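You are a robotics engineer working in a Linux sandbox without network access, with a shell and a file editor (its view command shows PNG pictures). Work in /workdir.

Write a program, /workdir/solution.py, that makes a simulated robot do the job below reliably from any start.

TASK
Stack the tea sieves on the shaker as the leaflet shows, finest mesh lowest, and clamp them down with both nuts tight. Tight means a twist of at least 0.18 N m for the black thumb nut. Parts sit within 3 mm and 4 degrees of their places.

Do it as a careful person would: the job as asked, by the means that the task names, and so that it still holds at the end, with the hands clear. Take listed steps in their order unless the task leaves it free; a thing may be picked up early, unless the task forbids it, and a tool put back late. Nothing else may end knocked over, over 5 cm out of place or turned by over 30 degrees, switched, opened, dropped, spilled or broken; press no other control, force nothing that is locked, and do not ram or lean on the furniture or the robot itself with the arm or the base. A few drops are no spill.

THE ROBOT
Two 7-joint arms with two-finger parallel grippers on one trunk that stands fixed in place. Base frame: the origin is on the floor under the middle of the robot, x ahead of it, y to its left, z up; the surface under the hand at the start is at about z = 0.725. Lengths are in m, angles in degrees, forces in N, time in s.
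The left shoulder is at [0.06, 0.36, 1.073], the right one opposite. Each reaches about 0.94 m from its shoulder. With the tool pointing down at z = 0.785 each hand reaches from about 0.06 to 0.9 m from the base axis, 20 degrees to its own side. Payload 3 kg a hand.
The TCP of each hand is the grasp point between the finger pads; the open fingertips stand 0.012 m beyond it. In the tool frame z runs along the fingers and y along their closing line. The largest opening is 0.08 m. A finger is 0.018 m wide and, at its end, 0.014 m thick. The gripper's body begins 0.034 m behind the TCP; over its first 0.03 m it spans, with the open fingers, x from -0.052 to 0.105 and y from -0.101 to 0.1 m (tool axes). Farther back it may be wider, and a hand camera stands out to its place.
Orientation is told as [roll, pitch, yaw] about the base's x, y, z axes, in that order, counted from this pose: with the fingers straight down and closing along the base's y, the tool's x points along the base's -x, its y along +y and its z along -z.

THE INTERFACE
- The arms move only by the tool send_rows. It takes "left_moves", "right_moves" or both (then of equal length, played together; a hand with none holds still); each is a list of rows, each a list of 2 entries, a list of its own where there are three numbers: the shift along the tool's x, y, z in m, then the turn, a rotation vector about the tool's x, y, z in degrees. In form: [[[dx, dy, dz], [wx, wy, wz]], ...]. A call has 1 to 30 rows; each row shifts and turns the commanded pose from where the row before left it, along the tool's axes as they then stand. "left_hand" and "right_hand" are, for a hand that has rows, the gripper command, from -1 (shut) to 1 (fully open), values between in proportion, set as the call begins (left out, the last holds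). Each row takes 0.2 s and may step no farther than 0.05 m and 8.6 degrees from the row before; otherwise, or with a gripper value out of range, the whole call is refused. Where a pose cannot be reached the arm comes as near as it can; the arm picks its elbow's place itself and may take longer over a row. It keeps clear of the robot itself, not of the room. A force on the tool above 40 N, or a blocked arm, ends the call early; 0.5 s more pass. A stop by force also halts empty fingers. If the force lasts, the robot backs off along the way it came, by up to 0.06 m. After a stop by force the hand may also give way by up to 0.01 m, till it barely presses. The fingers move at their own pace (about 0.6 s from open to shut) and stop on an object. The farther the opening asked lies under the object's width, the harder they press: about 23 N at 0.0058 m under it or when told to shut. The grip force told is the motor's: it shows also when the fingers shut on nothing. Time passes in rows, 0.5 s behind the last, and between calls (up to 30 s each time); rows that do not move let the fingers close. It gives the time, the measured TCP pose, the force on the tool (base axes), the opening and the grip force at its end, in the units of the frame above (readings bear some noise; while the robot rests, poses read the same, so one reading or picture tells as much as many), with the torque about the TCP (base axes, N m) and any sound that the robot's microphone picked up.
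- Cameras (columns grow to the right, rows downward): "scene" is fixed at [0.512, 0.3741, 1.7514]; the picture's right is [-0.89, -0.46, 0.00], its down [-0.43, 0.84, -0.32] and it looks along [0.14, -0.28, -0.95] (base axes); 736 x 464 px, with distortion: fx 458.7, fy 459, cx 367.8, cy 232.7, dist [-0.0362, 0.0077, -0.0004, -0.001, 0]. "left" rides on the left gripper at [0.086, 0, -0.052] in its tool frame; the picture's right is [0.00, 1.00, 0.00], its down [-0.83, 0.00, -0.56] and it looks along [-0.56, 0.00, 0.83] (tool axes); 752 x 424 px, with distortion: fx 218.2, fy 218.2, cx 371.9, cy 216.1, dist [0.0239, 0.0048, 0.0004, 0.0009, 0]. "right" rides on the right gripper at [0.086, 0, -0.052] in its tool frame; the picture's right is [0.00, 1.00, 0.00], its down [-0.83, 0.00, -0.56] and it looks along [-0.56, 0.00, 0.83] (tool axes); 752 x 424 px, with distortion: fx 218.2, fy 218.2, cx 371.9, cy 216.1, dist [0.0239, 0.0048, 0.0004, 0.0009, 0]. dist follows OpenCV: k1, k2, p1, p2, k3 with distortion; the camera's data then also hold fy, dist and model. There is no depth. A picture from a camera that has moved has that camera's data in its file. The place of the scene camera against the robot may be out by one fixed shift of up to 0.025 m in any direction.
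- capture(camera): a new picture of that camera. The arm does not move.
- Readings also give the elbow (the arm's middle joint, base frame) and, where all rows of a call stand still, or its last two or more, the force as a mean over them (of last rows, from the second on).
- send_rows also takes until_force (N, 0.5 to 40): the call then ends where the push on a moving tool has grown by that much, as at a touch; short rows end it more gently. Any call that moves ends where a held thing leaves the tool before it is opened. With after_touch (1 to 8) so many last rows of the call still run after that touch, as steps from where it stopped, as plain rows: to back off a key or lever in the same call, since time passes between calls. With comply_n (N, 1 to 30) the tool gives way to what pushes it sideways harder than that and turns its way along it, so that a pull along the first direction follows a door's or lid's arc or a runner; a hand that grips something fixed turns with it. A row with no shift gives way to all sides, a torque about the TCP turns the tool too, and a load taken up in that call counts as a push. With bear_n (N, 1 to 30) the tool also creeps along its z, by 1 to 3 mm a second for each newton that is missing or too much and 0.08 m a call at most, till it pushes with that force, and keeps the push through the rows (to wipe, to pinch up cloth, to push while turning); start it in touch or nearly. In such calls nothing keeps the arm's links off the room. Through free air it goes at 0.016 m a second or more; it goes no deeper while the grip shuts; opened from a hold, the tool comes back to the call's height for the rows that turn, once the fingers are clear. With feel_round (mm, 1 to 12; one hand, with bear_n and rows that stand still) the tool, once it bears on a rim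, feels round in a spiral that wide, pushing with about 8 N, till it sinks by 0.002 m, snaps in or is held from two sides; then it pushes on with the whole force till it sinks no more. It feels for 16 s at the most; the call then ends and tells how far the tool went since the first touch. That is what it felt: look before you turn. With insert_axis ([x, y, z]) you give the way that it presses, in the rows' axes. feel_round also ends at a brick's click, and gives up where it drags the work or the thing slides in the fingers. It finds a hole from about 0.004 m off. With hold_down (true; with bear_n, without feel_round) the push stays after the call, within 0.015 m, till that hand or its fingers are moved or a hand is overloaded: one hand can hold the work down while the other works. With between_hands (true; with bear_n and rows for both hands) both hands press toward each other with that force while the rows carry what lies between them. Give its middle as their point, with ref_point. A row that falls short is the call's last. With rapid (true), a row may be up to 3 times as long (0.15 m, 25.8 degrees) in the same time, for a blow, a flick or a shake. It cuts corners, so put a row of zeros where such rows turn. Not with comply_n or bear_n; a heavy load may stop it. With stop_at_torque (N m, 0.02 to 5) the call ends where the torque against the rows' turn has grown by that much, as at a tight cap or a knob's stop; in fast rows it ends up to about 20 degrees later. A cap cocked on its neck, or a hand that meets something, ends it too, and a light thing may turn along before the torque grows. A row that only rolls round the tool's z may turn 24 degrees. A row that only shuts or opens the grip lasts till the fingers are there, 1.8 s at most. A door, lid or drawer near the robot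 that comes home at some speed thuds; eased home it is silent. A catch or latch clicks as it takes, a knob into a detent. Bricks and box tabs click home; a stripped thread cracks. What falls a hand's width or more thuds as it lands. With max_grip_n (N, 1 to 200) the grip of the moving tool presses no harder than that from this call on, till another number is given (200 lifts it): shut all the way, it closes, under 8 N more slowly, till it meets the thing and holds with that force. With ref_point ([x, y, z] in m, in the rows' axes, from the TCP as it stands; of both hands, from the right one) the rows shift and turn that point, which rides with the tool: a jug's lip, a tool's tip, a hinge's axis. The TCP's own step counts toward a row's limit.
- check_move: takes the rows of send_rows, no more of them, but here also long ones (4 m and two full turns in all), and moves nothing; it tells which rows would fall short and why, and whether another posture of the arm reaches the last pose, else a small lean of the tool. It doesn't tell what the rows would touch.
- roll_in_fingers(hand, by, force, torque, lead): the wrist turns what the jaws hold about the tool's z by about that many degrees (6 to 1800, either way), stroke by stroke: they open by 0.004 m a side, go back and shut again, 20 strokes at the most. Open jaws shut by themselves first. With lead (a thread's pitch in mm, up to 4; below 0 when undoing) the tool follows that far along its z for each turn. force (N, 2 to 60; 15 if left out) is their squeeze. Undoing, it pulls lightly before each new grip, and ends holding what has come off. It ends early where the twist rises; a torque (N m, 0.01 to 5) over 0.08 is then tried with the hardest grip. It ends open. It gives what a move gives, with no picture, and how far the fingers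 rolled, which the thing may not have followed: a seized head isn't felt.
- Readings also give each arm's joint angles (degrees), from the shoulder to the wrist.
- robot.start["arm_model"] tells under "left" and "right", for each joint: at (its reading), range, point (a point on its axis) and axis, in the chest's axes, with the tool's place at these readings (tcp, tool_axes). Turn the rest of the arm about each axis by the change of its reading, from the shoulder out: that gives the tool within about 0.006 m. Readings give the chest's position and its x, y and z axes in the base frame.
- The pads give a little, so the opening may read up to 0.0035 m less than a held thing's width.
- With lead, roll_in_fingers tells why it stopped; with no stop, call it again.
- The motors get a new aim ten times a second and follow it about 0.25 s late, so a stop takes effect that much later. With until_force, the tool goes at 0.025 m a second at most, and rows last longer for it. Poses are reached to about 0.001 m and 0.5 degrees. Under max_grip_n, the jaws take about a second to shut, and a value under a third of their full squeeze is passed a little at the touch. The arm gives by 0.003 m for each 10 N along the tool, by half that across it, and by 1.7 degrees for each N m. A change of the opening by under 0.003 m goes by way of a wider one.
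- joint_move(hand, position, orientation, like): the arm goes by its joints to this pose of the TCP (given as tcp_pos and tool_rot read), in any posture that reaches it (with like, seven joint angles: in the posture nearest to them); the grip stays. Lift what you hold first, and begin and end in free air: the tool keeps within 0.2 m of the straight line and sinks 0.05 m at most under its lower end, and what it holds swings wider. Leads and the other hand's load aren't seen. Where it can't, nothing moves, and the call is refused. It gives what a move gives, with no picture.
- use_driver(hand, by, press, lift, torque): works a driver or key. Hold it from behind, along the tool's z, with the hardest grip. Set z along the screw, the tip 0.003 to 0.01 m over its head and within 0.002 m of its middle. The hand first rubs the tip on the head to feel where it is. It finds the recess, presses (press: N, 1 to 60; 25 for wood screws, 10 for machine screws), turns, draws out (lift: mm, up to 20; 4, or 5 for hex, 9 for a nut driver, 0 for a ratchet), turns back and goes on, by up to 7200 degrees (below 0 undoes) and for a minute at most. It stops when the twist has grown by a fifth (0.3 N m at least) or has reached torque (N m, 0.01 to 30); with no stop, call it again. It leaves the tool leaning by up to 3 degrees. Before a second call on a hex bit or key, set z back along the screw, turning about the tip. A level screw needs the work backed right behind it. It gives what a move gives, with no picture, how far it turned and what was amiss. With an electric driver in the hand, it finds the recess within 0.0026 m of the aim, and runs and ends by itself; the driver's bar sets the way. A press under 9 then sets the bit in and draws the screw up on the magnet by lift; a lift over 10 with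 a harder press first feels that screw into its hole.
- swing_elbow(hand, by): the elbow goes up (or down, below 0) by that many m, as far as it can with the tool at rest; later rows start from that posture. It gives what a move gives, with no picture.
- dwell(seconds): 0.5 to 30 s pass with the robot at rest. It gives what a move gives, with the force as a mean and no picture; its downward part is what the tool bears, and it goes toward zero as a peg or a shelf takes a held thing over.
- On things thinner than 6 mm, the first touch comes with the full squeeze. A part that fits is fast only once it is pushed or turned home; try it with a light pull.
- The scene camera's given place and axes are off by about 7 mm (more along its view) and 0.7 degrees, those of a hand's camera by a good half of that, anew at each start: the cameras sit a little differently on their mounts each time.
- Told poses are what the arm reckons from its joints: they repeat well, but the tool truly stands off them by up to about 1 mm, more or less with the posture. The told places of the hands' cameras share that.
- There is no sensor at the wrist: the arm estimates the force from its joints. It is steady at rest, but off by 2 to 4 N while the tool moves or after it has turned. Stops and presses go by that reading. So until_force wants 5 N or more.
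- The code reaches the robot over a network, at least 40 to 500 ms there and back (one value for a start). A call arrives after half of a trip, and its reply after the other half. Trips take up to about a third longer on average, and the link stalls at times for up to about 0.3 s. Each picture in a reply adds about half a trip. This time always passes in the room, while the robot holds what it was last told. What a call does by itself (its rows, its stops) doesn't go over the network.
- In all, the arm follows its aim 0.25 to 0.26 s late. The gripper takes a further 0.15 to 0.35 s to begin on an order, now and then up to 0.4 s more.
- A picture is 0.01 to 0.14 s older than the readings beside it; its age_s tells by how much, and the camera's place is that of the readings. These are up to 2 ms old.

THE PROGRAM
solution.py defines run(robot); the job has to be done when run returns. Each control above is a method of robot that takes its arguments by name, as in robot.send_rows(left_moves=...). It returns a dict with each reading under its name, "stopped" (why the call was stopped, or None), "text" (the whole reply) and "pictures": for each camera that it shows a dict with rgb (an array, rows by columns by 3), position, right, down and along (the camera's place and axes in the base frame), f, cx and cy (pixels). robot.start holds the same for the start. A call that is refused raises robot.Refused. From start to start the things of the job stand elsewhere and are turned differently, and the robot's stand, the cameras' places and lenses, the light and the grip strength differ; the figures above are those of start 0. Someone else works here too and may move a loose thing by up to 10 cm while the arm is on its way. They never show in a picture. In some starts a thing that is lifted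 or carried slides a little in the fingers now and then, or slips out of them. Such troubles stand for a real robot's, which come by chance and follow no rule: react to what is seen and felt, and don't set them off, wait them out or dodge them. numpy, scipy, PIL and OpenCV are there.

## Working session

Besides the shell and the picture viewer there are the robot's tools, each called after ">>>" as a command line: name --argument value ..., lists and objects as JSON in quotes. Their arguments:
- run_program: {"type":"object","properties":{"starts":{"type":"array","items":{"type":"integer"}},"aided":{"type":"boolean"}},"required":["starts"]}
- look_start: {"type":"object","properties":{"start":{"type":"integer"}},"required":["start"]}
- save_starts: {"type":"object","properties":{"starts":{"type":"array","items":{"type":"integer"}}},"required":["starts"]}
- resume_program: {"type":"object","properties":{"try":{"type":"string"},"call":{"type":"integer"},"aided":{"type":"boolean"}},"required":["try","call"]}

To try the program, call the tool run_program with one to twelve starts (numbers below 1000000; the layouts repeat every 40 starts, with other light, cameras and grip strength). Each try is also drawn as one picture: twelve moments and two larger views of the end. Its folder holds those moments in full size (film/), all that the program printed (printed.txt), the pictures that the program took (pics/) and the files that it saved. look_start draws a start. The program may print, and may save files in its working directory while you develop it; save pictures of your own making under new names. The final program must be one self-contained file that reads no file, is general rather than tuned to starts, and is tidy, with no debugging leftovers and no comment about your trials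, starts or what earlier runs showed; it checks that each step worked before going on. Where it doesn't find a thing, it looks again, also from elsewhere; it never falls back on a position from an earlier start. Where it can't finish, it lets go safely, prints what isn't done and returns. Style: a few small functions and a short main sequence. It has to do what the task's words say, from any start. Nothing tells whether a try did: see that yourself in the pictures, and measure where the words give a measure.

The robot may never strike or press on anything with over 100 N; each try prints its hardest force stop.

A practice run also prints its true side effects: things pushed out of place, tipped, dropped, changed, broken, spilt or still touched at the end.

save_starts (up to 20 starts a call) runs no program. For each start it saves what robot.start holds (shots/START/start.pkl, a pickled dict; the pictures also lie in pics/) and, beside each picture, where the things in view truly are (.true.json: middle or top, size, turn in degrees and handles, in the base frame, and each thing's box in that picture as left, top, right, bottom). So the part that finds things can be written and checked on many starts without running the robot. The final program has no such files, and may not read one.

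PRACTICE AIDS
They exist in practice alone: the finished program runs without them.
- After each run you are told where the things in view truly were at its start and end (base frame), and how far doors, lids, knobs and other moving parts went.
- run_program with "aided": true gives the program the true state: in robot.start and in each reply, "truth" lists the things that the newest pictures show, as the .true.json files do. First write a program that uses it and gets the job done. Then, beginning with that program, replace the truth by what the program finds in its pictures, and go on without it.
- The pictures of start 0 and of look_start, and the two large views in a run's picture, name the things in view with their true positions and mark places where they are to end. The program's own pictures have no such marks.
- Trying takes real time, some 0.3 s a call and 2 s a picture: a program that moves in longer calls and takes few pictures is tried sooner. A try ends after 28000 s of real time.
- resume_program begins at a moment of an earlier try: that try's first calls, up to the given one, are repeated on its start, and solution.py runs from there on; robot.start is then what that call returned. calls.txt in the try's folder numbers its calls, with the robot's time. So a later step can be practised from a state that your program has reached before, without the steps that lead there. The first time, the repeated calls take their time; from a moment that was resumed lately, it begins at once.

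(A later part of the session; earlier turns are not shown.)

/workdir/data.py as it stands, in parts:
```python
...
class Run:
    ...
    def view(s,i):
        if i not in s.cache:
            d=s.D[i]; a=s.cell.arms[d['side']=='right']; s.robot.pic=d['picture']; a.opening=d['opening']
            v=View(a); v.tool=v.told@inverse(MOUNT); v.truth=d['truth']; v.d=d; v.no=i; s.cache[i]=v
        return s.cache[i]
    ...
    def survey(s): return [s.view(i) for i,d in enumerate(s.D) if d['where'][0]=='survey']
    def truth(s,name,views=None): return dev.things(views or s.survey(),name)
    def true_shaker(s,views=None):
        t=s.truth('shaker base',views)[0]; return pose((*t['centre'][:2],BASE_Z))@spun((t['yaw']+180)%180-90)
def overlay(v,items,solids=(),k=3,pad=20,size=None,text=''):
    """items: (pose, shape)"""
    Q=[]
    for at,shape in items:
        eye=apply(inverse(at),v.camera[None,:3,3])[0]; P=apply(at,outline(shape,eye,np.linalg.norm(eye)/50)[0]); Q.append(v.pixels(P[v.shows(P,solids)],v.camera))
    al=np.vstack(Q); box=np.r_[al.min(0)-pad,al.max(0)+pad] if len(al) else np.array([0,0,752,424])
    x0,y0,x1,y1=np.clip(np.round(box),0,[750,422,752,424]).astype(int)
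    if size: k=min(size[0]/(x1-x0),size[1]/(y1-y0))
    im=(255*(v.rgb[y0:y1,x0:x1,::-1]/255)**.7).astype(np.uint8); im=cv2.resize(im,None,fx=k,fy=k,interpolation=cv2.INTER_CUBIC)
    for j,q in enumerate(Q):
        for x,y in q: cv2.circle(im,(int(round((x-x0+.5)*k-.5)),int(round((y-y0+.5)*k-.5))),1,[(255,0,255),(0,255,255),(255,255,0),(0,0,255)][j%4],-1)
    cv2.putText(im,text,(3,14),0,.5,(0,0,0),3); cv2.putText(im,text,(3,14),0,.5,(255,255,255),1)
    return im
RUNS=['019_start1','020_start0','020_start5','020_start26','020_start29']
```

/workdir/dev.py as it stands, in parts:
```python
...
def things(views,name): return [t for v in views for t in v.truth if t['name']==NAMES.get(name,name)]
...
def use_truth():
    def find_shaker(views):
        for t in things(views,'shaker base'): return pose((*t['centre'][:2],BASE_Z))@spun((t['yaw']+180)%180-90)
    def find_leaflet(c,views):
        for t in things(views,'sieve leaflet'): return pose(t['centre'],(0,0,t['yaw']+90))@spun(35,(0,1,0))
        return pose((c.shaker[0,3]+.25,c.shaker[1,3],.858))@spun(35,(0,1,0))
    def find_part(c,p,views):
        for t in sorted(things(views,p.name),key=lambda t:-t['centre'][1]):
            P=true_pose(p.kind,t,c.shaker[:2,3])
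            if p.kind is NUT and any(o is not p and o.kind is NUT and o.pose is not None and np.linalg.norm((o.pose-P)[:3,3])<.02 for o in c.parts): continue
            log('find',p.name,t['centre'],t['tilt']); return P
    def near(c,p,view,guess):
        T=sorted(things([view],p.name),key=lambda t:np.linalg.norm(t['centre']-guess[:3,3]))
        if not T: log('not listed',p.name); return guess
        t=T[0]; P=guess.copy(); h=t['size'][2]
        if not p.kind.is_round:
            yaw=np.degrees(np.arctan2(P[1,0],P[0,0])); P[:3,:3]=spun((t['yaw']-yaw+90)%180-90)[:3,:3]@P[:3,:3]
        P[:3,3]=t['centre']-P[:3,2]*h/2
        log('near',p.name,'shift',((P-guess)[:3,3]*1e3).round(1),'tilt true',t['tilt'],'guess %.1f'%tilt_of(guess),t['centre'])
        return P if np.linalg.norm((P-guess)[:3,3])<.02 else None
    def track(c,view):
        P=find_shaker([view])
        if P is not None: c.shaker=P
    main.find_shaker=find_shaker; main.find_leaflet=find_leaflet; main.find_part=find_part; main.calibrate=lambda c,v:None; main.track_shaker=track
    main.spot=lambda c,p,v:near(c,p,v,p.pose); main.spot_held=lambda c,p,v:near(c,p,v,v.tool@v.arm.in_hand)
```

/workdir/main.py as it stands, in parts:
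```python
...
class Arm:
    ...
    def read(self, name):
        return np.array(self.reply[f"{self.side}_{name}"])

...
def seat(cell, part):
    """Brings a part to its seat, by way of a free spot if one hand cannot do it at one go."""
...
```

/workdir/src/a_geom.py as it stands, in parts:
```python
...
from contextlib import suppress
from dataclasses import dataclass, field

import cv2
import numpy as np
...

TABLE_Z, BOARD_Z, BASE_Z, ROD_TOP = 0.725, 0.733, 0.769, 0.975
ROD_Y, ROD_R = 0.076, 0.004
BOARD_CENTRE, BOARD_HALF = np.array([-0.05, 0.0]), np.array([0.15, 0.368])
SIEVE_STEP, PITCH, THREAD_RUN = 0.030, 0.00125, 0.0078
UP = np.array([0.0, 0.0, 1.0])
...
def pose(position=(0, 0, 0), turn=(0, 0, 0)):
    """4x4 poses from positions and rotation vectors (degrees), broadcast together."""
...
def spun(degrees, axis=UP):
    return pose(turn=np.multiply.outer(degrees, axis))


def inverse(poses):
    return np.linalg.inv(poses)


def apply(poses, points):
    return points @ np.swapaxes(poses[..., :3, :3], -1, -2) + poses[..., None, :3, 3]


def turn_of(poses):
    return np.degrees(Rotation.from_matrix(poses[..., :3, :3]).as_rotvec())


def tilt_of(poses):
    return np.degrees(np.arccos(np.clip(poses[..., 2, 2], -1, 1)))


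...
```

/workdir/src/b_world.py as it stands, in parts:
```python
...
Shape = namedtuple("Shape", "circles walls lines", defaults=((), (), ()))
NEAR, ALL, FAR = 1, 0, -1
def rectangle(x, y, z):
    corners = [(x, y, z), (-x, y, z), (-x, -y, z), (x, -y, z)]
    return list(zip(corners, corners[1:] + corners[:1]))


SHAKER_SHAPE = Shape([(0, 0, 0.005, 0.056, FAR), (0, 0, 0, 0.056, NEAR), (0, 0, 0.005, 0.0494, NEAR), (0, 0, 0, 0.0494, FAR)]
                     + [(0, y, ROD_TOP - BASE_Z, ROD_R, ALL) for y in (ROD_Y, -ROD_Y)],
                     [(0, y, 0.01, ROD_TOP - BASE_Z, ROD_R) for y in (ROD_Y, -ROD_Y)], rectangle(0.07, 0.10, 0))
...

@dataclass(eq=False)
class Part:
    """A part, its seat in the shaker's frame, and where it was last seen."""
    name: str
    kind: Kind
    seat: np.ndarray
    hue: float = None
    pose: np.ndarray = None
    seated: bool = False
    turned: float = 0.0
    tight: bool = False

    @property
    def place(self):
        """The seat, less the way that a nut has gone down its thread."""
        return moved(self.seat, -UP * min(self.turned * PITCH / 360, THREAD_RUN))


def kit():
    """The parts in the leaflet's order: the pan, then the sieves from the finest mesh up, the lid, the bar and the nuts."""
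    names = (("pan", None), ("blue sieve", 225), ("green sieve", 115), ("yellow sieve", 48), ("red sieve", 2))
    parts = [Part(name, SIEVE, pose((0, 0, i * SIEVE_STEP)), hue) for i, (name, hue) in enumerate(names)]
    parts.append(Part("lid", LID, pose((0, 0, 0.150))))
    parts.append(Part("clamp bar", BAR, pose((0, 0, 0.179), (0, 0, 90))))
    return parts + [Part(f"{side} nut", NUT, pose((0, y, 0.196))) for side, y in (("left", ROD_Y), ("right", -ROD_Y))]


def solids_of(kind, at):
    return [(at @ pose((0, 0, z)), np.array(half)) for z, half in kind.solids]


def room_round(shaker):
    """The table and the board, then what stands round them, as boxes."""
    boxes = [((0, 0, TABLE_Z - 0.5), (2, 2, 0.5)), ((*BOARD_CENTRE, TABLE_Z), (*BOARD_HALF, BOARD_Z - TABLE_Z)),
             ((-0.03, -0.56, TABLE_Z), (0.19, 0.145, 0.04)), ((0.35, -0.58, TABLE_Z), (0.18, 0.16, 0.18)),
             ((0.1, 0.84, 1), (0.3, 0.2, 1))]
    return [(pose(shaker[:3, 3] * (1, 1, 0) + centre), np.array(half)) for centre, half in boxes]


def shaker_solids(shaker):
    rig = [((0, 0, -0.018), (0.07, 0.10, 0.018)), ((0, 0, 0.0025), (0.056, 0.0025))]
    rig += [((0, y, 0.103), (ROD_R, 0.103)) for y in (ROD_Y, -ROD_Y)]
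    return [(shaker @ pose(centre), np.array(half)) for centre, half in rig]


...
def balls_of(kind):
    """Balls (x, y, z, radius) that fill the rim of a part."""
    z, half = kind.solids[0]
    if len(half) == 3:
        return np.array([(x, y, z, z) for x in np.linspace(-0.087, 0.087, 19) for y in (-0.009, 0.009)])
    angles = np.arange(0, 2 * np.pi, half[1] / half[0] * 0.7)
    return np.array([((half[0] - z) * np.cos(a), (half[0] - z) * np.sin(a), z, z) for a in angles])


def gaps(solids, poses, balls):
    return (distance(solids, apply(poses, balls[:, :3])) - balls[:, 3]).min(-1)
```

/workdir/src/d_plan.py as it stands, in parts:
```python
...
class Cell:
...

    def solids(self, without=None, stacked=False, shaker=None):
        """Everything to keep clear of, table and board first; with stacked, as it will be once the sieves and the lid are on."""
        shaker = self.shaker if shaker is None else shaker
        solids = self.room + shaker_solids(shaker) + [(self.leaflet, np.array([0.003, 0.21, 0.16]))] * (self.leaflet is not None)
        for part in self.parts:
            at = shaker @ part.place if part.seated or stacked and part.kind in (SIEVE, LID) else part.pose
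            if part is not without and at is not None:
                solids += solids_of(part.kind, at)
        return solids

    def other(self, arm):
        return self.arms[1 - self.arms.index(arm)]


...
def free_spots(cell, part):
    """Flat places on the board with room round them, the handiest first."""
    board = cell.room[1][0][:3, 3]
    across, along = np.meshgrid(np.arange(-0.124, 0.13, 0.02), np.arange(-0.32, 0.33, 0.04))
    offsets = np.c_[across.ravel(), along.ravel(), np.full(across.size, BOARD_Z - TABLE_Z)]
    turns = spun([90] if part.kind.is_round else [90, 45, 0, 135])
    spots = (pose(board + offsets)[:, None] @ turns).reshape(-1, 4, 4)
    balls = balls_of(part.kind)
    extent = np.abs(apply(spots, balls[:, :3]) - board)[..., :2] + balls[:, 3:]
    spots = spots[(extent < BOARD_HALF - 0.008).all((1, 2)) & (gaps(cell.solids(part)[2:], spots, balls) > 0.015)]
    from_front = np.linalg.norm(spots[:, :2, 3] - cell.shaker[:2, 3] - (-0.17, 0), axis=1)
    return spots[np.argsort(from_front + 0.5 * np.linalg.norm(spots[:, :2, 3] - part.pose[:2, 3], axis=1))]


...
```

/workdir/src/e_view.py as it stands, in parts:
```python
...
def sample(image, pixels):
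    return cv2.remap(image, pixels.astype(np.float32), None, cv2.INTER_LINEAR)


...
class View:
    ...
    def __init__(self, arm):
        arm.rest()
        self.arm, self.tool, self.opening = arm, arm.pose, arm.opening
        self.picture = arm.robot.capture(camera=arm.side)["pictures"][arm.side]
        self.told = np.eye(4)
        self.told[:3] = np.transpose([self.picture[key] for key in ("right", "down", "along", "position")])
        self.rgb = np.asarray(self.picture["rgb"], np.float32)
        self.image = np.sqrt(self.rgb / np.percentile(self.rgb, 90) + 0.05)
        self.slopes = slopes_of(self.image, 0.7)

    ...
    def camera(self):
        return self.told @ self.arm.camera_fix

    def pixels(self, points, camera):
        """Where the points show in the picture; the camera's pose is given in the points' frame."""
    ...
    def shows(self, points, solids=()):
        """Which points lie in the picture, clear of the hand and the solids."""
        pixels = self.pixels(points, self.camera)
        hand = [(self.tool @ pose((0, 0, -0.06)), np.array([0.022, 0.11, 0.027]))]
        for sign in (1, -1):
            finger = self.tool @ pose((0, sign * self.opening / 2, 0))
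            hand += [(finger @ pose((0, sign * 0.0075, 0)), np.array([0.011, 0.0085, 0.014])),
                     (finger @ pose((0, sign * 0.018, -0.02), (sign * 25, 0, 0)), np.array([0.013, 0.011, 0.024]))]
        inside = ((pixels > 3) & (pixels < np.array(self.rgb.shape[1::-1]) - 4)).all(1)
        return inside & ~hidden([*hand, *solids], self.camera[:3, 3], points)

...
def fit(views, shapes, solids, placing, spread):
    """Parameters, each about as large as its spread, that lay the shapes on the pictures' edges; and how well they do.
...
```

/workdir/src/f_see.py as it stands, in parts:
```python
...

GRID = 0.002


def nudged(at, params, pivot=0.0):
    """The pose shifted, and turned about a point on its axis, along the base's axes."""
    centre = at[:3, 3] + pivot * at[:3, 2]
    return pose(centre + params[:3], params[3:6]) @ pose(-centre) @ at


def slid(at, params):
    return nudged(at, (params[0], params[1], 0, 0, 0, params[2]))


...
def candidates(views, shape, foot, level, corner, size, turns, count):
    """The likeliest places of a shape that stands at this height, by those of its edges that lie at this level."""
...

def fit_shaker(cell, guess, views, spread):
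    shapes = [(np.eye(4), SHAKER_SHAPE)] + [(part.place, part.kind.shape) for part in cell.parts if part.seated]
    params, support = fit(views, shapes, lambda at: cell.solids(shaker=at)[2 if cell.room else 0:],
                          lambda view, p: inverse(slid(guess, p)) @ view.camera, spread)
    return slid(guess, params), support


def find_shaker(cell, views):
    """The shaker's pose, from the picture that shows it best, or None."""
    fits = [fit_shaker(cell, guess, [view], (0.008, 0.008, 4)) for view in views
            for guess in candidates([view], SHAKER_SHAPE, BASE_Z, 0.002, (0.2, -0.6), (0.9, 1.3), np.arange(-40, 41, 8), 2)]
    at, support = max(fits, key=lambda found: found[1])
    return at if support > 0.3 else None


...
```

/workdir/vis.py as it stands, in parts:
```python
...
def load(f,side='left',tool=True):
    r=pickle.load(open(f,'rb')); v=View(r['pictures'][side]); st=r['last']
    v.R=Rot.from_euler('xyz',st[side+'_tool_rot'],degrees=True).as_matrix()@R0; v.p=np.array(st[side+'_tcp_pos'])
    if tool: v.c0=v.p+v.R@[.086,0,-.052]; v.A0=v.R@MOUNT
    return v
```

View /workdir/v/a.png

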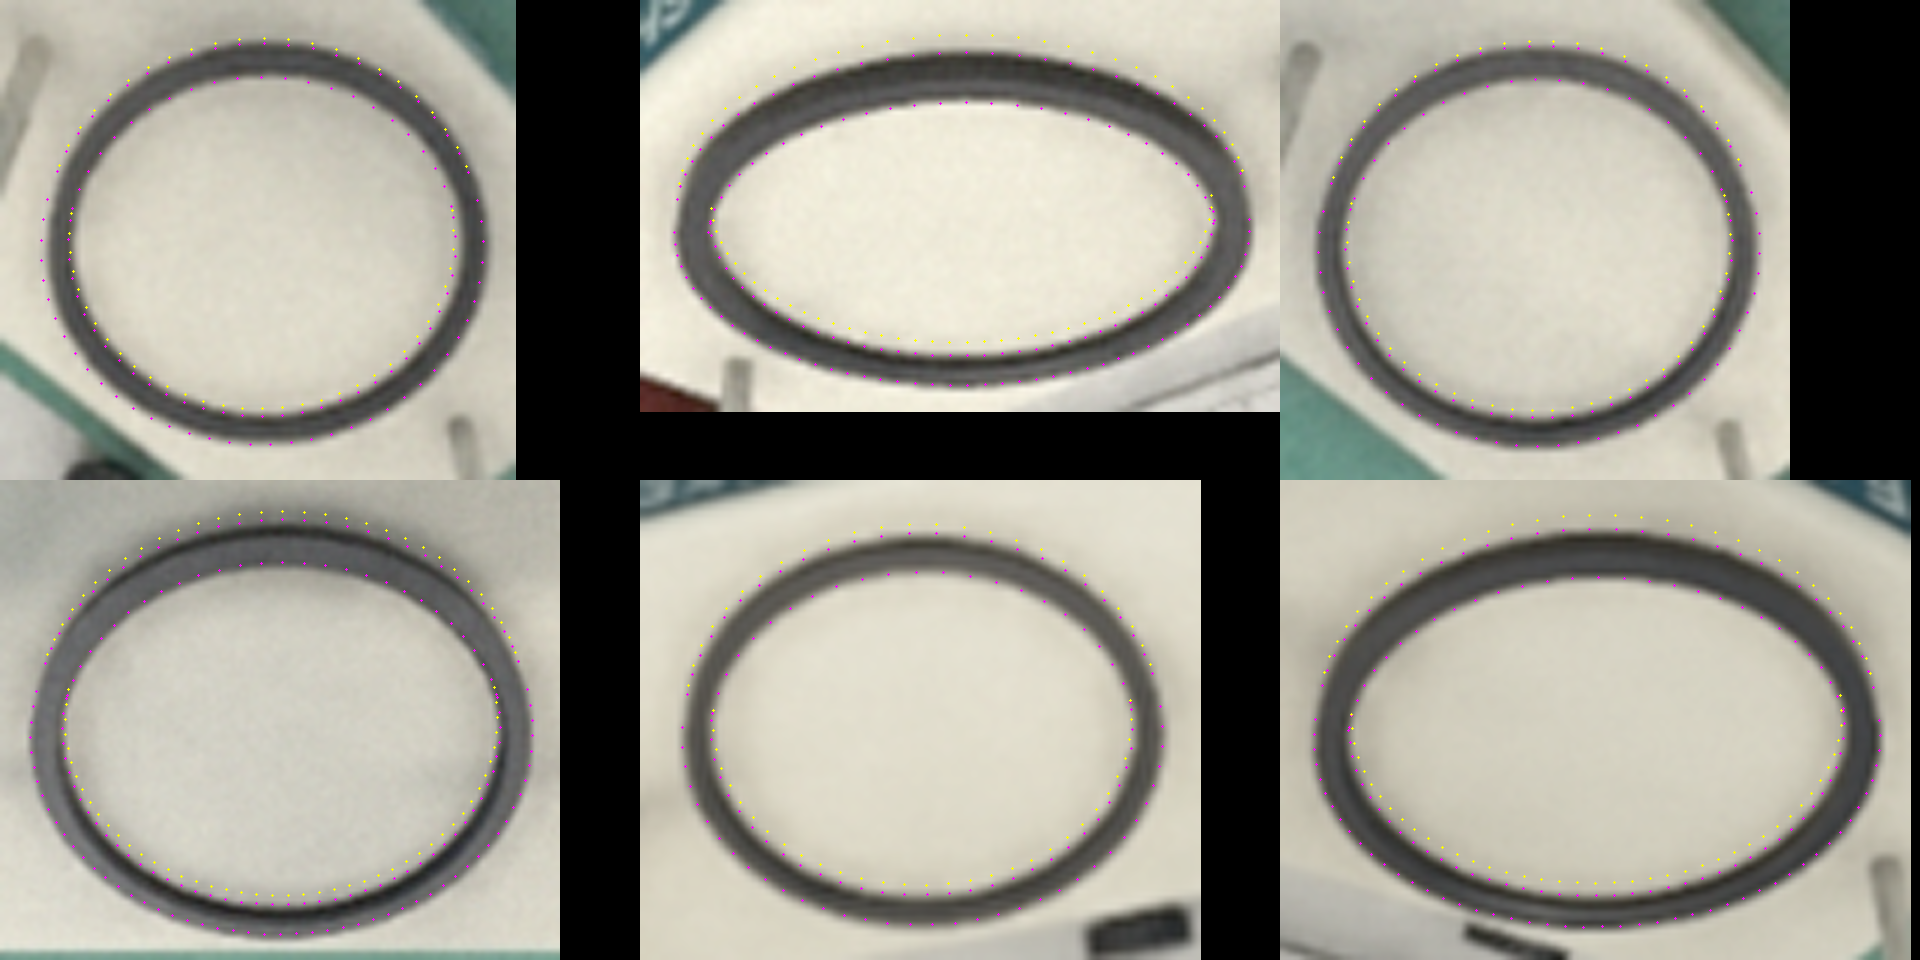

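```bash
cd /workdir; cp -r src src_v1; python3 - <<'E'
import re
def sub(f,a,b,n=1):
    s=open('src/'+f).read(); assert a in s,(f,a); open('src/'+f,'w').write(s.replace(a,b) if n==0 else s.replace(a,b,n))
sub('a_geom.py','0.725, 0.733, 0.769, 0.975','0.724, 0.732, 0.768, 0.974')
s=open('src/b_world.py').read()
i=s.index('SHAKER_SHAPE = '); j=s.index('@dataclass(eq=False)')
s=s[:i]+'''SHAKER_SHAPE = Shape([(0, 0, 0.005, 0.0558, FAR), (0, 0, 0, 0.0558, NEAR), (0, 0, 0.005, 0.0495, NEAR), (0, 0, 0, 0.0495, FAR)]
                     + [(0, y, ROD_TOP - BASE_Z, 0.003, ALL) for y in (ROD_Y, -ROD_Y)],
                     [(0, y, 0.01, ROD_TOP - BASE_Z, ROD_R) for y in (ROD_Y, -ROD_Y)], rectangle(0.0703, 0.10, -0.0033))
LEAFLET_SHAPE = Shape(lines=[(a[::-1], b[::-1]) for a, b in rectangle(0.16, 0.21, -0.003)])
SIEVE_SHAPE = Shape([(0, 0, 0.038, 0.0533, ALL), (0, 0, 0.037, 0.049, ALL), (0, 0, 0.0078, 0.0533, NEAR)], [(0, 0, 0.008, 0.038, 0.0533)])
LID_SHAPE = Shape([(0, 0, 0.011, 0.0529, FAR), (0, 0, 0.0096, 0.0527, NEAR), (0, 0, 0.0287, 0.0198, ALL), (0, 0, 0.011, 0.0198, NEAR)],
                  [(0, 0, 0.012, 0.028, 0.0198)])
BAR_SHAPE = Shape([(x, 0, 0.01, 0.0049, ALL) for x in (ROD_Y, -ROD_Y)], (), rectangle(0.092, 0.014, 0.01) + rectangle(0.092, 0.014, 0)
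                  + [(a, a[:2] + (0.01,)) for a, _ in rectangle(0.092, 0.014, 0)])
NUT_SHAPE = Shape([(0, 0, 0.016, 0.0151, ALL), (0, 0, 0.006, 0.0158, ALL), (0, 0, 0.016, 0.004, ALL), (0, 0, 0, 0.004, ALL),
                   (0, 0, 0, 0.0075, ALL)], [(0, 0, 0.006, 0.015, 0.0158)])
HUES = {"blue": 215, "green": 123, "yellow": 48, "red": 4}


@dataclass(frozen=True)
class Kind:
    """A sort of part. Its frame lies at the middle of its foot; solids are (height of the centre, half sizes or radius and half height)."""
    shape: Shape
    solids: tuple
    patch: tuple
    holds: tuple
    leans: tuple
    width: tuple
    opening: float
    lead_in: float
    is_round: bool = True


SIEVE = Kind(SIEVE_SHAPE, solids=((0.019, (0.053, 0.019)),), patch=(0.051, 0, 0.027), holds=((0, 0.051, 0.024), (0, -0.051, 0.024)),
             leans=(0, 10, 20, 30), width=(0.001, 0.009), opening=0.024, lead_in=0.008)
LID = Kind(LID_SHAPE, solids=((0.0055, (0.053, 0.0055)), (0.02, (0.02, 0.009))), patch=(0.012, 0, 0.028), holds=((0, 0, 0.020),),
           leans=(0, 10, 20, 30), width=(0.034, 0.044), opening=0.056, lead_in=0.008)
BAR = Kind(BAR_SHAPE, solids=((0.005, (0.092, 0.014, 0.005)),), patch=(0.009, 0, 0.01),
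           holds=((0, 0, 0.009), (0.025, 0, 0.009), (-0.025, 0, 0.009)),
           leans=(0, 10, 20, 30), width=(0.023, 0.032), opening=0.038, lead_in=0.027, is_round=False)
NUT = Kind(NUT_SHAPE, solids=((0.011, (0.0155, 0.005)), (0.003, (0.0075, 0.003))), patch=(0.009, 0, 0.013), holds=((0, 0, 0.012),),
           leans=(0, 10, 15, 20, 25, 30, 35, 40, 45), width=(0.026, 0.035), opening=0.043, lead_in=0.010)


'''+s[j:]
s=s.replace('''    kind: Kind
    seat: np.ndarray
    hue: float = None
    pose: np.ndarray = None
''','''    kind: Kind
    colour: str
    seat: np.ndarray
    pose: np.ndarray = None
    lost: bool = True
''')
i=s.index('    names = (("pan"'); j=s.index('def solids_of')
s=s[:i]+'''    parts = [Part("pan", SIEVE, "steel", np.eye(4))]
    parts += [Part(f"{colour} sieve", SIEVE, colour, pose((0, 0, i * SIEVE_STEP))) for i, colour in enumerate(HUES, 1)]
    parts += [Part("lid", LID, "black", pose((0, 0, 0.150))), Part("clamp bar", BAR, "steel", pose((0, 0, 0.179), (0, 0, 90)))]
    return parts + [Part(f"{side} nut", NUT, "black", pose((0, y, 0.196))) for side, y in (("left", ROD_Y), ("right", -ROD_Y))]


'''+s[j:]
s=s.replace("rig = [((0, 0, -0.018), (0.07, 0.10, 0.018)), ((0, 0, 0.0025), (0.056, 0.0025))]","rig = [((0, 0, -0.0195), (0.07, 0.10, 0.0165)), ((0, 0, -0.0015), (0.056, 0.0015))]")
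s=s.replace('''    z, half = kind.solids[0]
    if len(half) == 3:
        return np.array([(x, y, z, z) for x in np.linspace(-0.087, 0.087, 19) for y in (-0.009, 0.009)])
    angles = np.arange(0, 2 * np.pi, half[1] / half[0] * 0.7)
    return np.array([((half[0] - z) * np.cos(a), (half[0] - z) * np.sin(a), z, z) for a in angles])''','''    z, (size, *_, radius) = kind.solids[0]
    if not kind.is_round:
        return np.array([(x, y, z, radius) for x in np.linspace(-0.087, 0.087, 19) for y in (-0.009, 0.009)])
    angles = np.arange(0, 2 * np.pi, radius / size * 0.7)
    return np.array([((size - radius) * np.cos(a), (size - radius) * np.sin(a), z, radius) for a in angles])''')
open('src/b_world.py','w').write(s)
sub('a_geom.py','ROD_Y, ROD_R = 0.076, 0.004','ROD_Y, ROD_R = 0.076, 0.0036')
s=open('src/d_plan.py').read()
i=s.index('    def solids(self'); j=s.index('    def other')
s=s[:i]+'''    def things(self, without=None, stacked=False, shaker=None):
        """The shaker, the leaflet and the parts as solids; with stacked, as they will be once the sieves and the lid are on."""
        shaker = self.shaker if shaker is None else shaker
        solids = shaker_solids(shaker) + [(self.leaflet, np.array([0.003, 0.21, 0.16]))] * (self.leaflet is not None)
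        for part in self.parts:
            if part is not without and not part.lost:
                solids += solids_of(part.kind, shaker @ part.place if part.seated or stacked and part.kind in (SIEVE, LID) else part.pose)
        return solids

    def solids(self, without=None, stacked=False):
        """Everything to keep clear of; while a part is lost, that takes in a layer all over the table."""
        layer = [(pose(TABLE_Z * UP), np.array([2, 2, 0.07]))] * any(part.lost for part in self.parts)
        return self.room + layer + self.things(without, stacked)

'''+s[j:]
open('src/d_plan.py','w').write(s)
s=open('src/f_see.py').read()
i=s.index('def fit_shaker')
s=s[:i]+'''def find_shaker(views):
    """The bare shaker's pose, from the picture that shows it best, or None."""
    def fitted(view, guess):
        params, support = fit([view], [(np.eye(4), SHAKER_SHAPE)], shaker_solids,
                              lambda view, p: inverse(slid(guess, p)) @ view.camera, (0.008, 0.008, 4))
        return support, slid(guess, params)

    fits = [fitted(view, guess) for view in views
            for guess in candidates([view], SHAKER_SHAPE, BASE_Z, 0.002, (0.2, -0.6), (0.9, 1.3), np.arange(-40, 41, 8), 2)]
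    support, at = max(fits, key=first)
    return at if support > BORNE_OUT else None


def calibrate(cell, arm, views):
    """Finds how the arm's camera sits on its mount, and the shaker's place, from pictures of the bare shaker."""
    for _ in range(2):
        params, support = fit(views, [(np.eye(4), SHAKER_SHAPE)], shaker_solids,
                              lambda view, p: inverse(slid(cell.shaker, p[6:])) @ view.camera @ pose(p[:3], p[3:6]),
                              (0.005, 0.005, 0.009, 0.5, 0.5, 0.5, 0.008, 0.008, 1.5))
        arm.camera_fix, cell.shaker = arm.camera_fix @ pose(params[:3], params[3:6]), slid(cell.shaker, params[6:])
    return support


def track_shaker(cell, part, view):
    """Sets the shaker's place right by a near picture of what the part is to go into."""
    under = [other for other in cell.parts if other.seated and other is not part] if part.kind in (SIEVE, LID) else []
    shapes = [(np.eye(4), SHAKER_SHAPE)] + [(other.place, other.kind.shape) for other in under]
    params, support = fit([view], shapes, lambda at: cell.things(shaker=at),
                          lambda view, p: inverse(nudged(cell.shaker, p, part.seat[2, 3])) @ view.camera,
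                          (0.0015, 0.0015, 0.001, 0.2, 0.2, 0.4))
    if support > BORNE_OUT:
        cell.shaker = slid(cell.shaker, params[[0, 1, 5]])
    return support


def find_leaflet(cell, views):
    """The leaflet leans on its stand behind the shaker; where it can't be made out, it is taken to be as near as can be."""
    def stand(offset):
        return pose((*(cell.shaker[:2, 3] + offset), 0.857)) @ spun(35, (0, 1, 0))

    def fitted(guess):
        params, support = fit(views, [(np.eye(4), LEAFLET_SHAPE)], lambda at: shaker_solids(cell.shaker),
                              lambda view, p: inverse(slid(guess, p)) @ view.camera, (0.025, 0.04, 9))
        return support, slid(guess, params)

    support, at = max((fitted(stand((0.265, aside))) for aside in (-0.06, 0.02, 0.1)), key=first)
    return at if support > 0.25 else stand((0.22, 0.02))


def fit_part(cell, part, guess, views, shift, turn):
    """How well the pictures bear out the part within about this shift and turn of the guess, and its pose."""
    kind, others = part.kind, cell.things(part)
    pivot = kind.solids[0][0]
    params, support = fit(views, [(np.eye(4), kind.shape)], lambda at: others + solids_of(kind, at),
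                          lambda view, p: inverse(nudged(guess, p, pivot)) @ view.camera, (shift, shift, 0.7 * shift, turn, turn, 3))
    return support, nudged(guess, params, pivot)


def best_views(cell, views, point):
    """The pictures that show the point from nearest and steepest."""
    seeing = [view for view in views if view.shows(point[None], cell.things())[0]]
    return sorted(seeing, key=lambda view: np.sum((view.camera[:3, 3] - point) ** 2) / (view.camera[2, 3] - point[2]))[:4]


def colour_of(kind, at, views):
    """The name of the colour that a part of this kind shows at this pose."""
    points = apply(at, spun(np.arange(0, 360, 6))[:, :3, :3] @ kind.patch)
    colours = np.vstack([sample(view.light, view.pixels(points, view.camera)[None])[0, view.shows(points)] for view in views])
    hue, saturation, value = cv2.cvtColor(np.median(colours, 0)[None, None], cv2.COLOR_RGB2HSV)[0, 0] if len(colours) else (0, 0, 1)
    colour_of.last = (hue, saturation, value)
    if kind is not SIEVE and value < 0.42:
        return "black"
    return min(HUES, key=lambda name: abs((HUES[name] - hue + 180) % 360 - 180)) if saturation > 0.3 else "steel"


def sightings(cell, part, views):
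    """The pose and colour of all that the pictures show in the part's shape, the best borne out first."""
    kind, found = part.kind, []
    level, turns = kind.shape.circles[0][2], [0] if kind.is_round else np.arange(0, 180, 5)
    for guess in candidates(views, kind.shape, BOARD_Z - 0.002, level, cell.shaker[:2, 3] - (0.34, 0.6), (0.66, 1.28), turns, 8):
        seeing = best_views(cell, views, guess[:3, 3] + level * UP)
        support, at = fit_part(cell, part, guess, seeing, 0.005, 15 if kind is NUT else 7)
        if support > BORNE_OUT:
            found.append((support, at, colour_of(kind, at, seeing)))
    return [entry[1:] for entry in sorted(found, key=first, reverse=True)]


def find_parts(cell, views):
    """Finds those of the lost parts that the pictures show."""
    for kind in (LID, SIEVE, BAR, NUT):
        wanted = [part for part in cell.parts if part.lost and part.kind is kind]
        for at, colour in sightings(cell, wanted[0], views) if wanted else ():
            part = next((part for part in wanted if part.lost and part.colour == colour), None)
            if part and gaps(cell.things(), at, balls_of(kind)) > -0.006:
                part.pose, part.lost = at, False
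'''
s=s.replace("GRID = 0.002\n","GRID = 0.002\nBORNE_OUT = 0.3\nfirst = itemgetter(0)\n")
open('src/f_see.py','w').write(s)
sub('a_geom.py','from dataclasses import dataclass, field\n','from dataclasses import dataclass, field\nfrom operator import itemgetter\n')
sub('e_view.py','''        self.rgb = np.asarray(self.picture["rgb"], np.float32)
        self.image = np.sqrt(self.rgb / np.percentile(self.rgb, 90) + 0.05)
''','''        self.light = np.float32(self.picture["rgb"] / np.percentile(self.picture["rgb"], 90))
        self.image = np.sqrt(self.light + 0.05)
''')
sub('e_view.py','self.rgb.shape','self.image.shape')
sub('d_plan.py','cell.solids(part)[2:]','cell.room[2:] + cell.things(part)')
E
sed -i 's/v\.rgb\[y0:y1/v.picture["rgb"][y0:y1/; s/for p in c.parts: p.pose,p.seated=d\[.parts.\]\[p.name\]/for p in c.parts: p.pose,p.seated=d["parts"][p.name][:2]; p.lost=p.pose is None/' data.py
cat > t3.py <<'E'
from data import *
import sys
for name in sys.argv[1:] or RUNS:
    R=Run(name); c=R.cell; S=R.true_shaker(); V=R.survey(); t=time.time()
    c.shaker=find_shaker(V[:2]); c.room=room_round(c.shaker); print(name,'coarse',(c.shaker-S)[:3,3]*1e3,turn_of(c.shaker),'%.1fs'%(time.time()-t))
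    try: best=pickle.load(open(R.dir+'/fix_best.pkl','rb'))
    except: best=[np.eye(4)]*2
    for a,b in zip(c.arms,best): sup=calibrate(c,a,[v for v in V if v.arm is a]); D=inverse(b)@a.camera_fix; print('  cal',D[:3,3]*1e3,turn_of(D),(c.shaker-S)[:3,3]*1e3,turn_of(c.shaker)[2].round(2),round(sup,2))
    c.leaflet=find_leaflet(c,V); c.room=room_round(c.shaker)
    pickle.dump([a.camera_fix for a in c.arms],open(R.dir+'/fix.pkl','wb'))
    co=main.colour_of
    fp=main.fit_part
    def fp2(*a):
        r=fp(*a); fp2.s=r[0]; return r
    def co2(kind,at,views):
        r=co(kind,at,views); ctr=at[:3,3]+at[:3,2]*.01; T=min([t for v in V for t in v.truth],key=lambda t:np.linalg.norm(t['centre']-ctr))
        print('     ',[p.name for p in c.parts if p.kind is kind][0],'%.2f'%fp2.s,r,np.array(co2.last),T['name'],round(1e3*np.linalg.norm(T['centre']-ctr))); return r
    main.colour_of=co2; main.fit_part=fp2; t=time.time(); find_parts(c,V); main.colour_of=co; main.fit_part=fp; print('  %.1fs'%(time.time()-t))
    for p in c.parts:
        if p.lost: print('  LOST',p.name); continue
        TT=R.truth(p.name); ctr=p.pose[:3,3]+p.pose[:3,2]*TT[0]['size'][2]/2; T=min(TT,key=lambda t:np.linalg.norm(t['centre']-ctr))
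        print('  ',p.name,((ctr-T['centre'])*1e3).round(1),'tilt %.1f/%d'%(tilt_of(p.pose),T['tilt']))
E
./build.sh; python3 t3.py
```

```text
019_start1 coarse [-4.0096 -3.7671  0.    ] [ 0.      0.     -1.1073] 1.1s
  cal [-0.3601 -1.492  -0.1359] [-0.1284  0.0478 -0.0698] [-1.5433  1.0381  0.    ] 0.18 0.78
  cal [-0.0577 -0.1337  0.9443] [-0.0236  0.0913  0.0947] [-0.2192  1.3495  0.    ] -0.12 0.75
      lid 0.77 black [21.4456  0.1092  0.4001] sieve lid 5
      lid 0.43 steel [113.8013   0.0835   0.6489] red sieve 13
      lid 0.35 steel [54.0868  0.0587  0.5915] yellow sieve 11
      pan 0.60 steel [35.6552  0.181   0.7367] sieve set board 47
      pan 0.68 red [4.7235 0.6914 0.5291] red sieve 10
      pan 0.56 blue [214.5055   0.726    0.4572] blue sieve 13
      pan 0.64 yellow [46.6914  0.7925  0.729 ] yellow sieve 10
      pan 0.58 green [119.2806   0.4765   0.4458] green sieve 12
      pan 0.56 steel [148.5009   0.09     0.4788] sieve pan 10
      clamp bar 0.56 steel [6.7614 0.0186 1.0294] clamp bar 3
      clamp bar 0.36 black [166.4151   0.3707   0.3953] blue sieve 112
      clamp bar 0.38 green [166.09     0.3739   0.4976] sieve pan 125
      clamp bar 0.38 blue [171.0981   0.3578   0.4697] blue sieve 120
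      clamp bar 0.39 black [148.9062   0.3399   0.3717] sieve set board 137
      clamp bar 0.33 steel [201.6085   0.2638   0.6309] black thumb nut 210
      left nut 0.56 black [252.5976   0.0454   0.2355] black thumb nut 1
      left nut 0.55 black [211.8841   0.0504   0.2195] black thumb nut 2
      left nut 0.37 steel [36.2045  0.0121  1.0801] clamp bar 78
  8.3s
   pan [-0.8  2.  -1.2] tilt 0.2/0
   blue sieve [-0.7  0.5 -3.7] tilt 1.8/0
   green sieve [ 0.7  2.  -2.7] tilt 8.4/7
   yellow sieve [-1.8  0.6 -1.5] tilt 9.6/8
   red sieve [-1.1  1.1 -1.1] tilt 0.7/0
   lid [-1.1  1.5 -0.6] tilt 0.3/0
   clamp bar [-1.8  1.5 -2.7] tilt 5.9/14
   left nut [-0.   1.3 -1.9] tilt 2.3/0
   right nut [-1.3  0.3 -0.5] tilt 8.5/9
020_start0 coarse [-6.9607 -2.5217  0.    ] [0.     0.     0.3552] 1.0s
  cal [ 0.4519 -0.3136 -0.1204] [ 0.0002 -0.0383 -0.1906] [0.506  0.8351 0.    ] -0.02 0.75
  cal [-1.0182  0.0627  0.4304] [0.0171 0.0538 0.1236] [ 1.1371 -0.7395  0.    ] -0.11 0.76
      lid 0.76 black [33.1073  0.0662  0.3603] sieve lid 6
      lid 0.34 steel [120.2808   0.0874   0.6222] yellow sieve 14
      lid 0.39 steel [97.3016  0.1158  0.625 ] red sieve 12
      lid 0.31 steel [137.7245   0.1163   0.5513] green sieve 15
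      pan 0.73 yellow [47.6525  0.8213  0.659 ] yellow sieve 10
      pan 0.65 steel [40.3376  0.1879  0.8313] sieve set board 49
      pan 0.68 red [4.802  0.721  0.5139] red sieve 10
      pan 0.58 blue [213.6714   0.6857   0.447 ] blue sieve 11
      pan 0.47 green [125.8661   0.5636   0.379 ] green sieve 11
      pan 0.62 steel [142.6209   0.1773   0.4879] sieve pan 10
      clamp bar 0.69 steel [47.2951  0.0242  1.0128] clamp bar 4
      clamp bar 0.35 green [167.6606   0.4066   0.4315] folded teal t-shirt 138
      clamp bar 0.31 black [167.7411   0.3936   0.4074] folded teal t-shirt 145
      clamp bar 0.35 green [166.845    0.3965   0.4642] folded teal t-shirt 152
      clamp bar 0.34 green [168.677    0.4068   0.4553] folded teal t-shirt 130
      clamp bar 0.40 black [165.9862   0.3587   0.3633] blue sieve 121
      left nut 0.60 black [220.9449   0.0999   0.2183] black thumb nut 1
      left nut 0.45 steel [21.8     0.0473  0.8463] sieve set board 61
      left nut 0.65 black [210.1577   0.0953   0.2608] black thumb nut 1
      left nut 0.51 steel [204.2887   0.0719   0.8661] clamp bar 77
      left nut 0.32 steel [41.4957  0.2556  0.716 ] red sieve 152
  7.8s
   pan [ 0.7 -0.3 -0.6] tilt 0.3/0
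   blue sieve [ 1.  -0.3 -1.7] tilt 0.4/0
   green sieve [ 1.2  0.7 -1.7] tilt 0.6/0
   yellow sieve [ 1.  -0.5 -0.8] tilt 0.2/0
   red sieve [ 1.1 -1.  -0.9] tilt 0.6/0
   lid [ 0.7 -1.  -1.1] tilt 0.3/0
   clamp bar [ 0.9 -0.6 -1.4] tilt 0.7/0
   left nut [ 0.7  1.4 -2. ] tilt 8.6/8
   right nut [-0.   0.6 -1.5] tilt 5.0/0
020_start5 coarse [-3.4909  2.1057  0.    ] [0.     0.     0.6595] 0.9s
  cal [-0.5978 -0.7776 -0.0816] [-0.1005  0.0613 -0.0834] [-0.9269  0.4948  0.    ] 0.08 0.77
  cal [-0.0627 -0.0396  0.4168] [0.0313 0.0084 0.0848] [0.3043 0.1958 0.    ] -0.09 0.77
      lid 0.79 black [291.5285   0.0082   0.3219] sieve lid 5
      lid 0.36 steel [106.7933   0.018    0.7117] yellow sieve 14
      lid 0.39 steel [149.3241   0.1059   0.6047] red sieve 11
      lid 0.30 steel [164.6808   0.1931   0.6278] blue sieve 12
      pan 0.71 steel [45.4971  0.1228  0.8643] sieve set board 48
      pan 0.71 red [4.612  0.6507 0.4493] red sieve 10
      pan 0.66 yellow [52.102   0.7703  0.7223] yellow sieve 12
      pan 0.57 blue [216.2406   0.7356   0.4645] blue sieve 12
      pan 0.52 steel [142.0627   0.038    0.5149] sieve pan 11
      pan 0.54 green [123.9774   0.5274   0.4688] green sieve 11
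      clamp bar 0.58 steel [205.0782   0.0418   0.8535] clamp bar 4
      clamp bar 0.34 blue [170.5073   0.3918   0.5702] sieve pan 139
      clamp bar 0.34 blue [171.4591   0.4257   0.5711] folded teal t-shirt 142
      clamp bar 0.36 blue [171.6809   0.3986   0.4825] folded teal t-shirt 131
      clamp bar 0.31 blue [170.7445   0.4122   0.505 ] sieve pan 132
      clamp bar 0.30 blue [172.6319   0.407    0.4787] blue sieve 126
      left nut 0.58 black [218.6407   0.1541   0.2781] black thumb nut 1
      left nut 0.44 black [59.9437  0.0363  0.2123] black thumb nut 4
      left nut 0.45 steel [209.0164   0.1171   0.7945] clamp bar 77
      left nut 0.42 steel [190.6509   0.024    1.0244] clamp bar 77
      left nut 0.41 steel [46.1227  0.1578  0.7227] black thumb nut 79
  7.8s
   pan [-0.8  0.9 -1.7] tilt 3.9/0
   blue sieve [-0.7  0.8 -2.6] tilt 2.1/0
   green sieve [ 0.7  1.5 -1.8] tilt 8.3/7
   yellow sieve [ 0.3  1.1 -2.6] tilt 1.7/0
   red sieve [-0.2 -0.1 -0.7] tilt 0.7/0
   lid [-0.5 -0.  -0.7] tilt 0.3/0
   clamp bar [-0.6  0.3 -1.5] tilt 2.5/0
   left nut [-0.5  0.5 -1.2] tilt 0.8/0
   right nut [ 0.6 -0.3 -5.3] tilt 11.6/39
020_start26 coarse [-2.0738 -4.9507  0.    ] [0.     0.     0.3401] 1.0s
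  cal [-0.2702 -1.1944  0.4023] [-0.1374 -0.0027 -0.0047] [-0.2624 -1.0019  0.    ] -0.0 0.74
  cal [0.2235 0.1428 0.1236] [0.0696 0.0052 0.0398] [-0.5661  0.2953  0.    ] -0.08 0.78
      lid 0.82 black [279.3427   0.0241   0.3585] sieve lid 5
      lid 0.42 steel [149.2603   0.0808   0.6299] red sieve 12
      lid 0.33 steel [177.8852   0.096    0.5977] yellow sieve 11
      lid 0.30 steel [169.977    0.0644   0.5643] green sieve 14
      pan 0.66 steel [71.4655  0.0786  0.5522] sieve set board 48
      pan 0.75 red [2.5769 0.6465 0.4317] red sieve 10
      pan 0.59 yellow [49.4958  0.8001  0.6772] yellow sieve 11
      pan 0.58 blue [216.2139   0.7369   0.4395] blue sieve 12
      pan 0.59 steel [183.3559   0.1262   0.4743] sieve pan 10
      pan 0.57 green [127.5418   0.5383   0.4412] green sieve 11
      clamp bar 0.72 steel [225.4964   0.0392   0.9104] clamp bar 4
      clamp bar 0.37 blue [175.3105   0.4028   0.5642] sieve pan 127
      clamp bar 0.38 blue [174.7035   0.4102   0.5783] sieve pan 121
      clamp bar 0.36 blue [175.3727   0.4172   0.5225] folded teal t-shirt 131
      clamp bar 0.35 green [161.5499   0.4022   0.5459] clamp bar 28
      clamp bar 0.36 blue [177.0717   0.3965   0.4801] folded teal t-shirt 123
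      clamp bar 0.33 green [161.5401   0.376    0.5375] clamp bar 29
      left nut 0.75 black [209.3332   0.0952   0.3499] black thumb nut 1
      left nut 0.57 steel [229.8338   0.0289   1.0527] clamp bar 77
      left nut 0.65 black [282.4768   0.0246   0.291 ] black thumb nut 2
      left nut 0.50 steel [217.515    0.1399   0.8238] clamp bar 77
  7.8s
   pan [-0.6 -0.1 -1. ] tilt 0.8/0
   blue sieve [-1.  -0.6 -3.1] tilt 2.2/0
   green sieve [ 0.8  1.3 -2. ] tilt 8.7/8
   yellow sieve [ 0.2 -1.4 -2.1] tilt 5.0/0
   red sieve [-0.7 -0.3 -0.5] tilt 0.3/0
   lid [-1.3 -0.1 -0.5] tilt 0.3/0
   clamp bar [-0.7  0.6 -1.3] tilt 0.5/0
   left nut [-0.4 -0.3 -1. ] tilt 0.5/0
   right nut [-0.5 -0.5 -0.6] tilt 8.2/9
020_start29 coarse [-6.5487 -1.1239  0.    ] [0.     0.     0.5622] 1.0s
  cal [-0.3373  0.025   0.3581] [ 0.0444  0.0065 -0.0325] [-0.9768 -0.8292  0.    ] 0.21 0.76
  cal [0.347  0.2838 0.0423] [ 0.0448 -0.0162  0.0451] [-0.5478  0.4747  0.    ] -0.18 0.75
      lid 0.31 steel [153.0868   0.0765   0.6702] yellow sieve 15
      lid 0.69 black [2.2404 0.0355 0.3986] sieve lid 6
      lid 0.39 steel [134.3351   0.0725   0.6236] red sieve 16
      pan 0.64 steel [34.1154  0.1278  0.6744] sieve set board 48
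      pan 0.62 yellow [47.3775  0.744   0.7376] yellow sieve 12
      pan 0.65 red [5.3697 0.6247 0.4508] red sieve 10
      pan 0.53 blue [215.2896   0.7286   0.4616] blue sieve 11
      pan 0.54 green [124.3248   0.5229   0.4483] green sieve 10
      pan 0.49 steel [186.6802   0.0758   0.4797] sieve pan 10
      pan 0.37 steel [107.1755   0.0523   0.7461] sieve lid 7
      clamp bar 0.46 steel [214.5366   0.1421   0.7179] clamp bar 3
      clamp bar 0.33 blue [173.3755   0.4029   0.5239] sieve pan 122
      clamp bar 0.34 blue [173.5558   0.4131   0.5088] sieve pan 129
      clamp bar 0.34 blue [173.4528   0.4264   0.4706] blue sieve 129
      clamp bar 0.34 black [173.396    0.3726   0.3918] blue sieve 117
      left nut 0.60 black [252.5663   0.0328   0.2533] black thumb nut 1
      left nut 0.56 black [248.0906   0.0329   0.2954] black thumb nut 1
      left nut 0.41 steel [214.95     0.1121   0.8346] clamp bar 77
      left nut 0.34 steel [213.0267   0.0924   0.6859] clamp bar 77
  8.7s
   pan [-0.8  0.8 -0.4] tilt 2.6/0
   blue sieve [-1.5  0.7 -1.6] tilt 2.6/0
   green sieve [-1.2 -0.7 -1.2] tilt 9.9/6
   yellow sieve [-1.8 -3.  -2.4] tilt 4.9/0
   red sieve [-1.  -0.  -1.3] tilt 0.8/0
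   lid [-1.3  0.7 -0.8] tilt 0.5/0
   clamp bar [-0.7  1.6 -2.6] tilt 1.8/0
   left nut [-0.7  0.4 -1.8] tilt 3.6/0
   right nut [-0.8  0.3 -1.4] tilt 7.8/0
```

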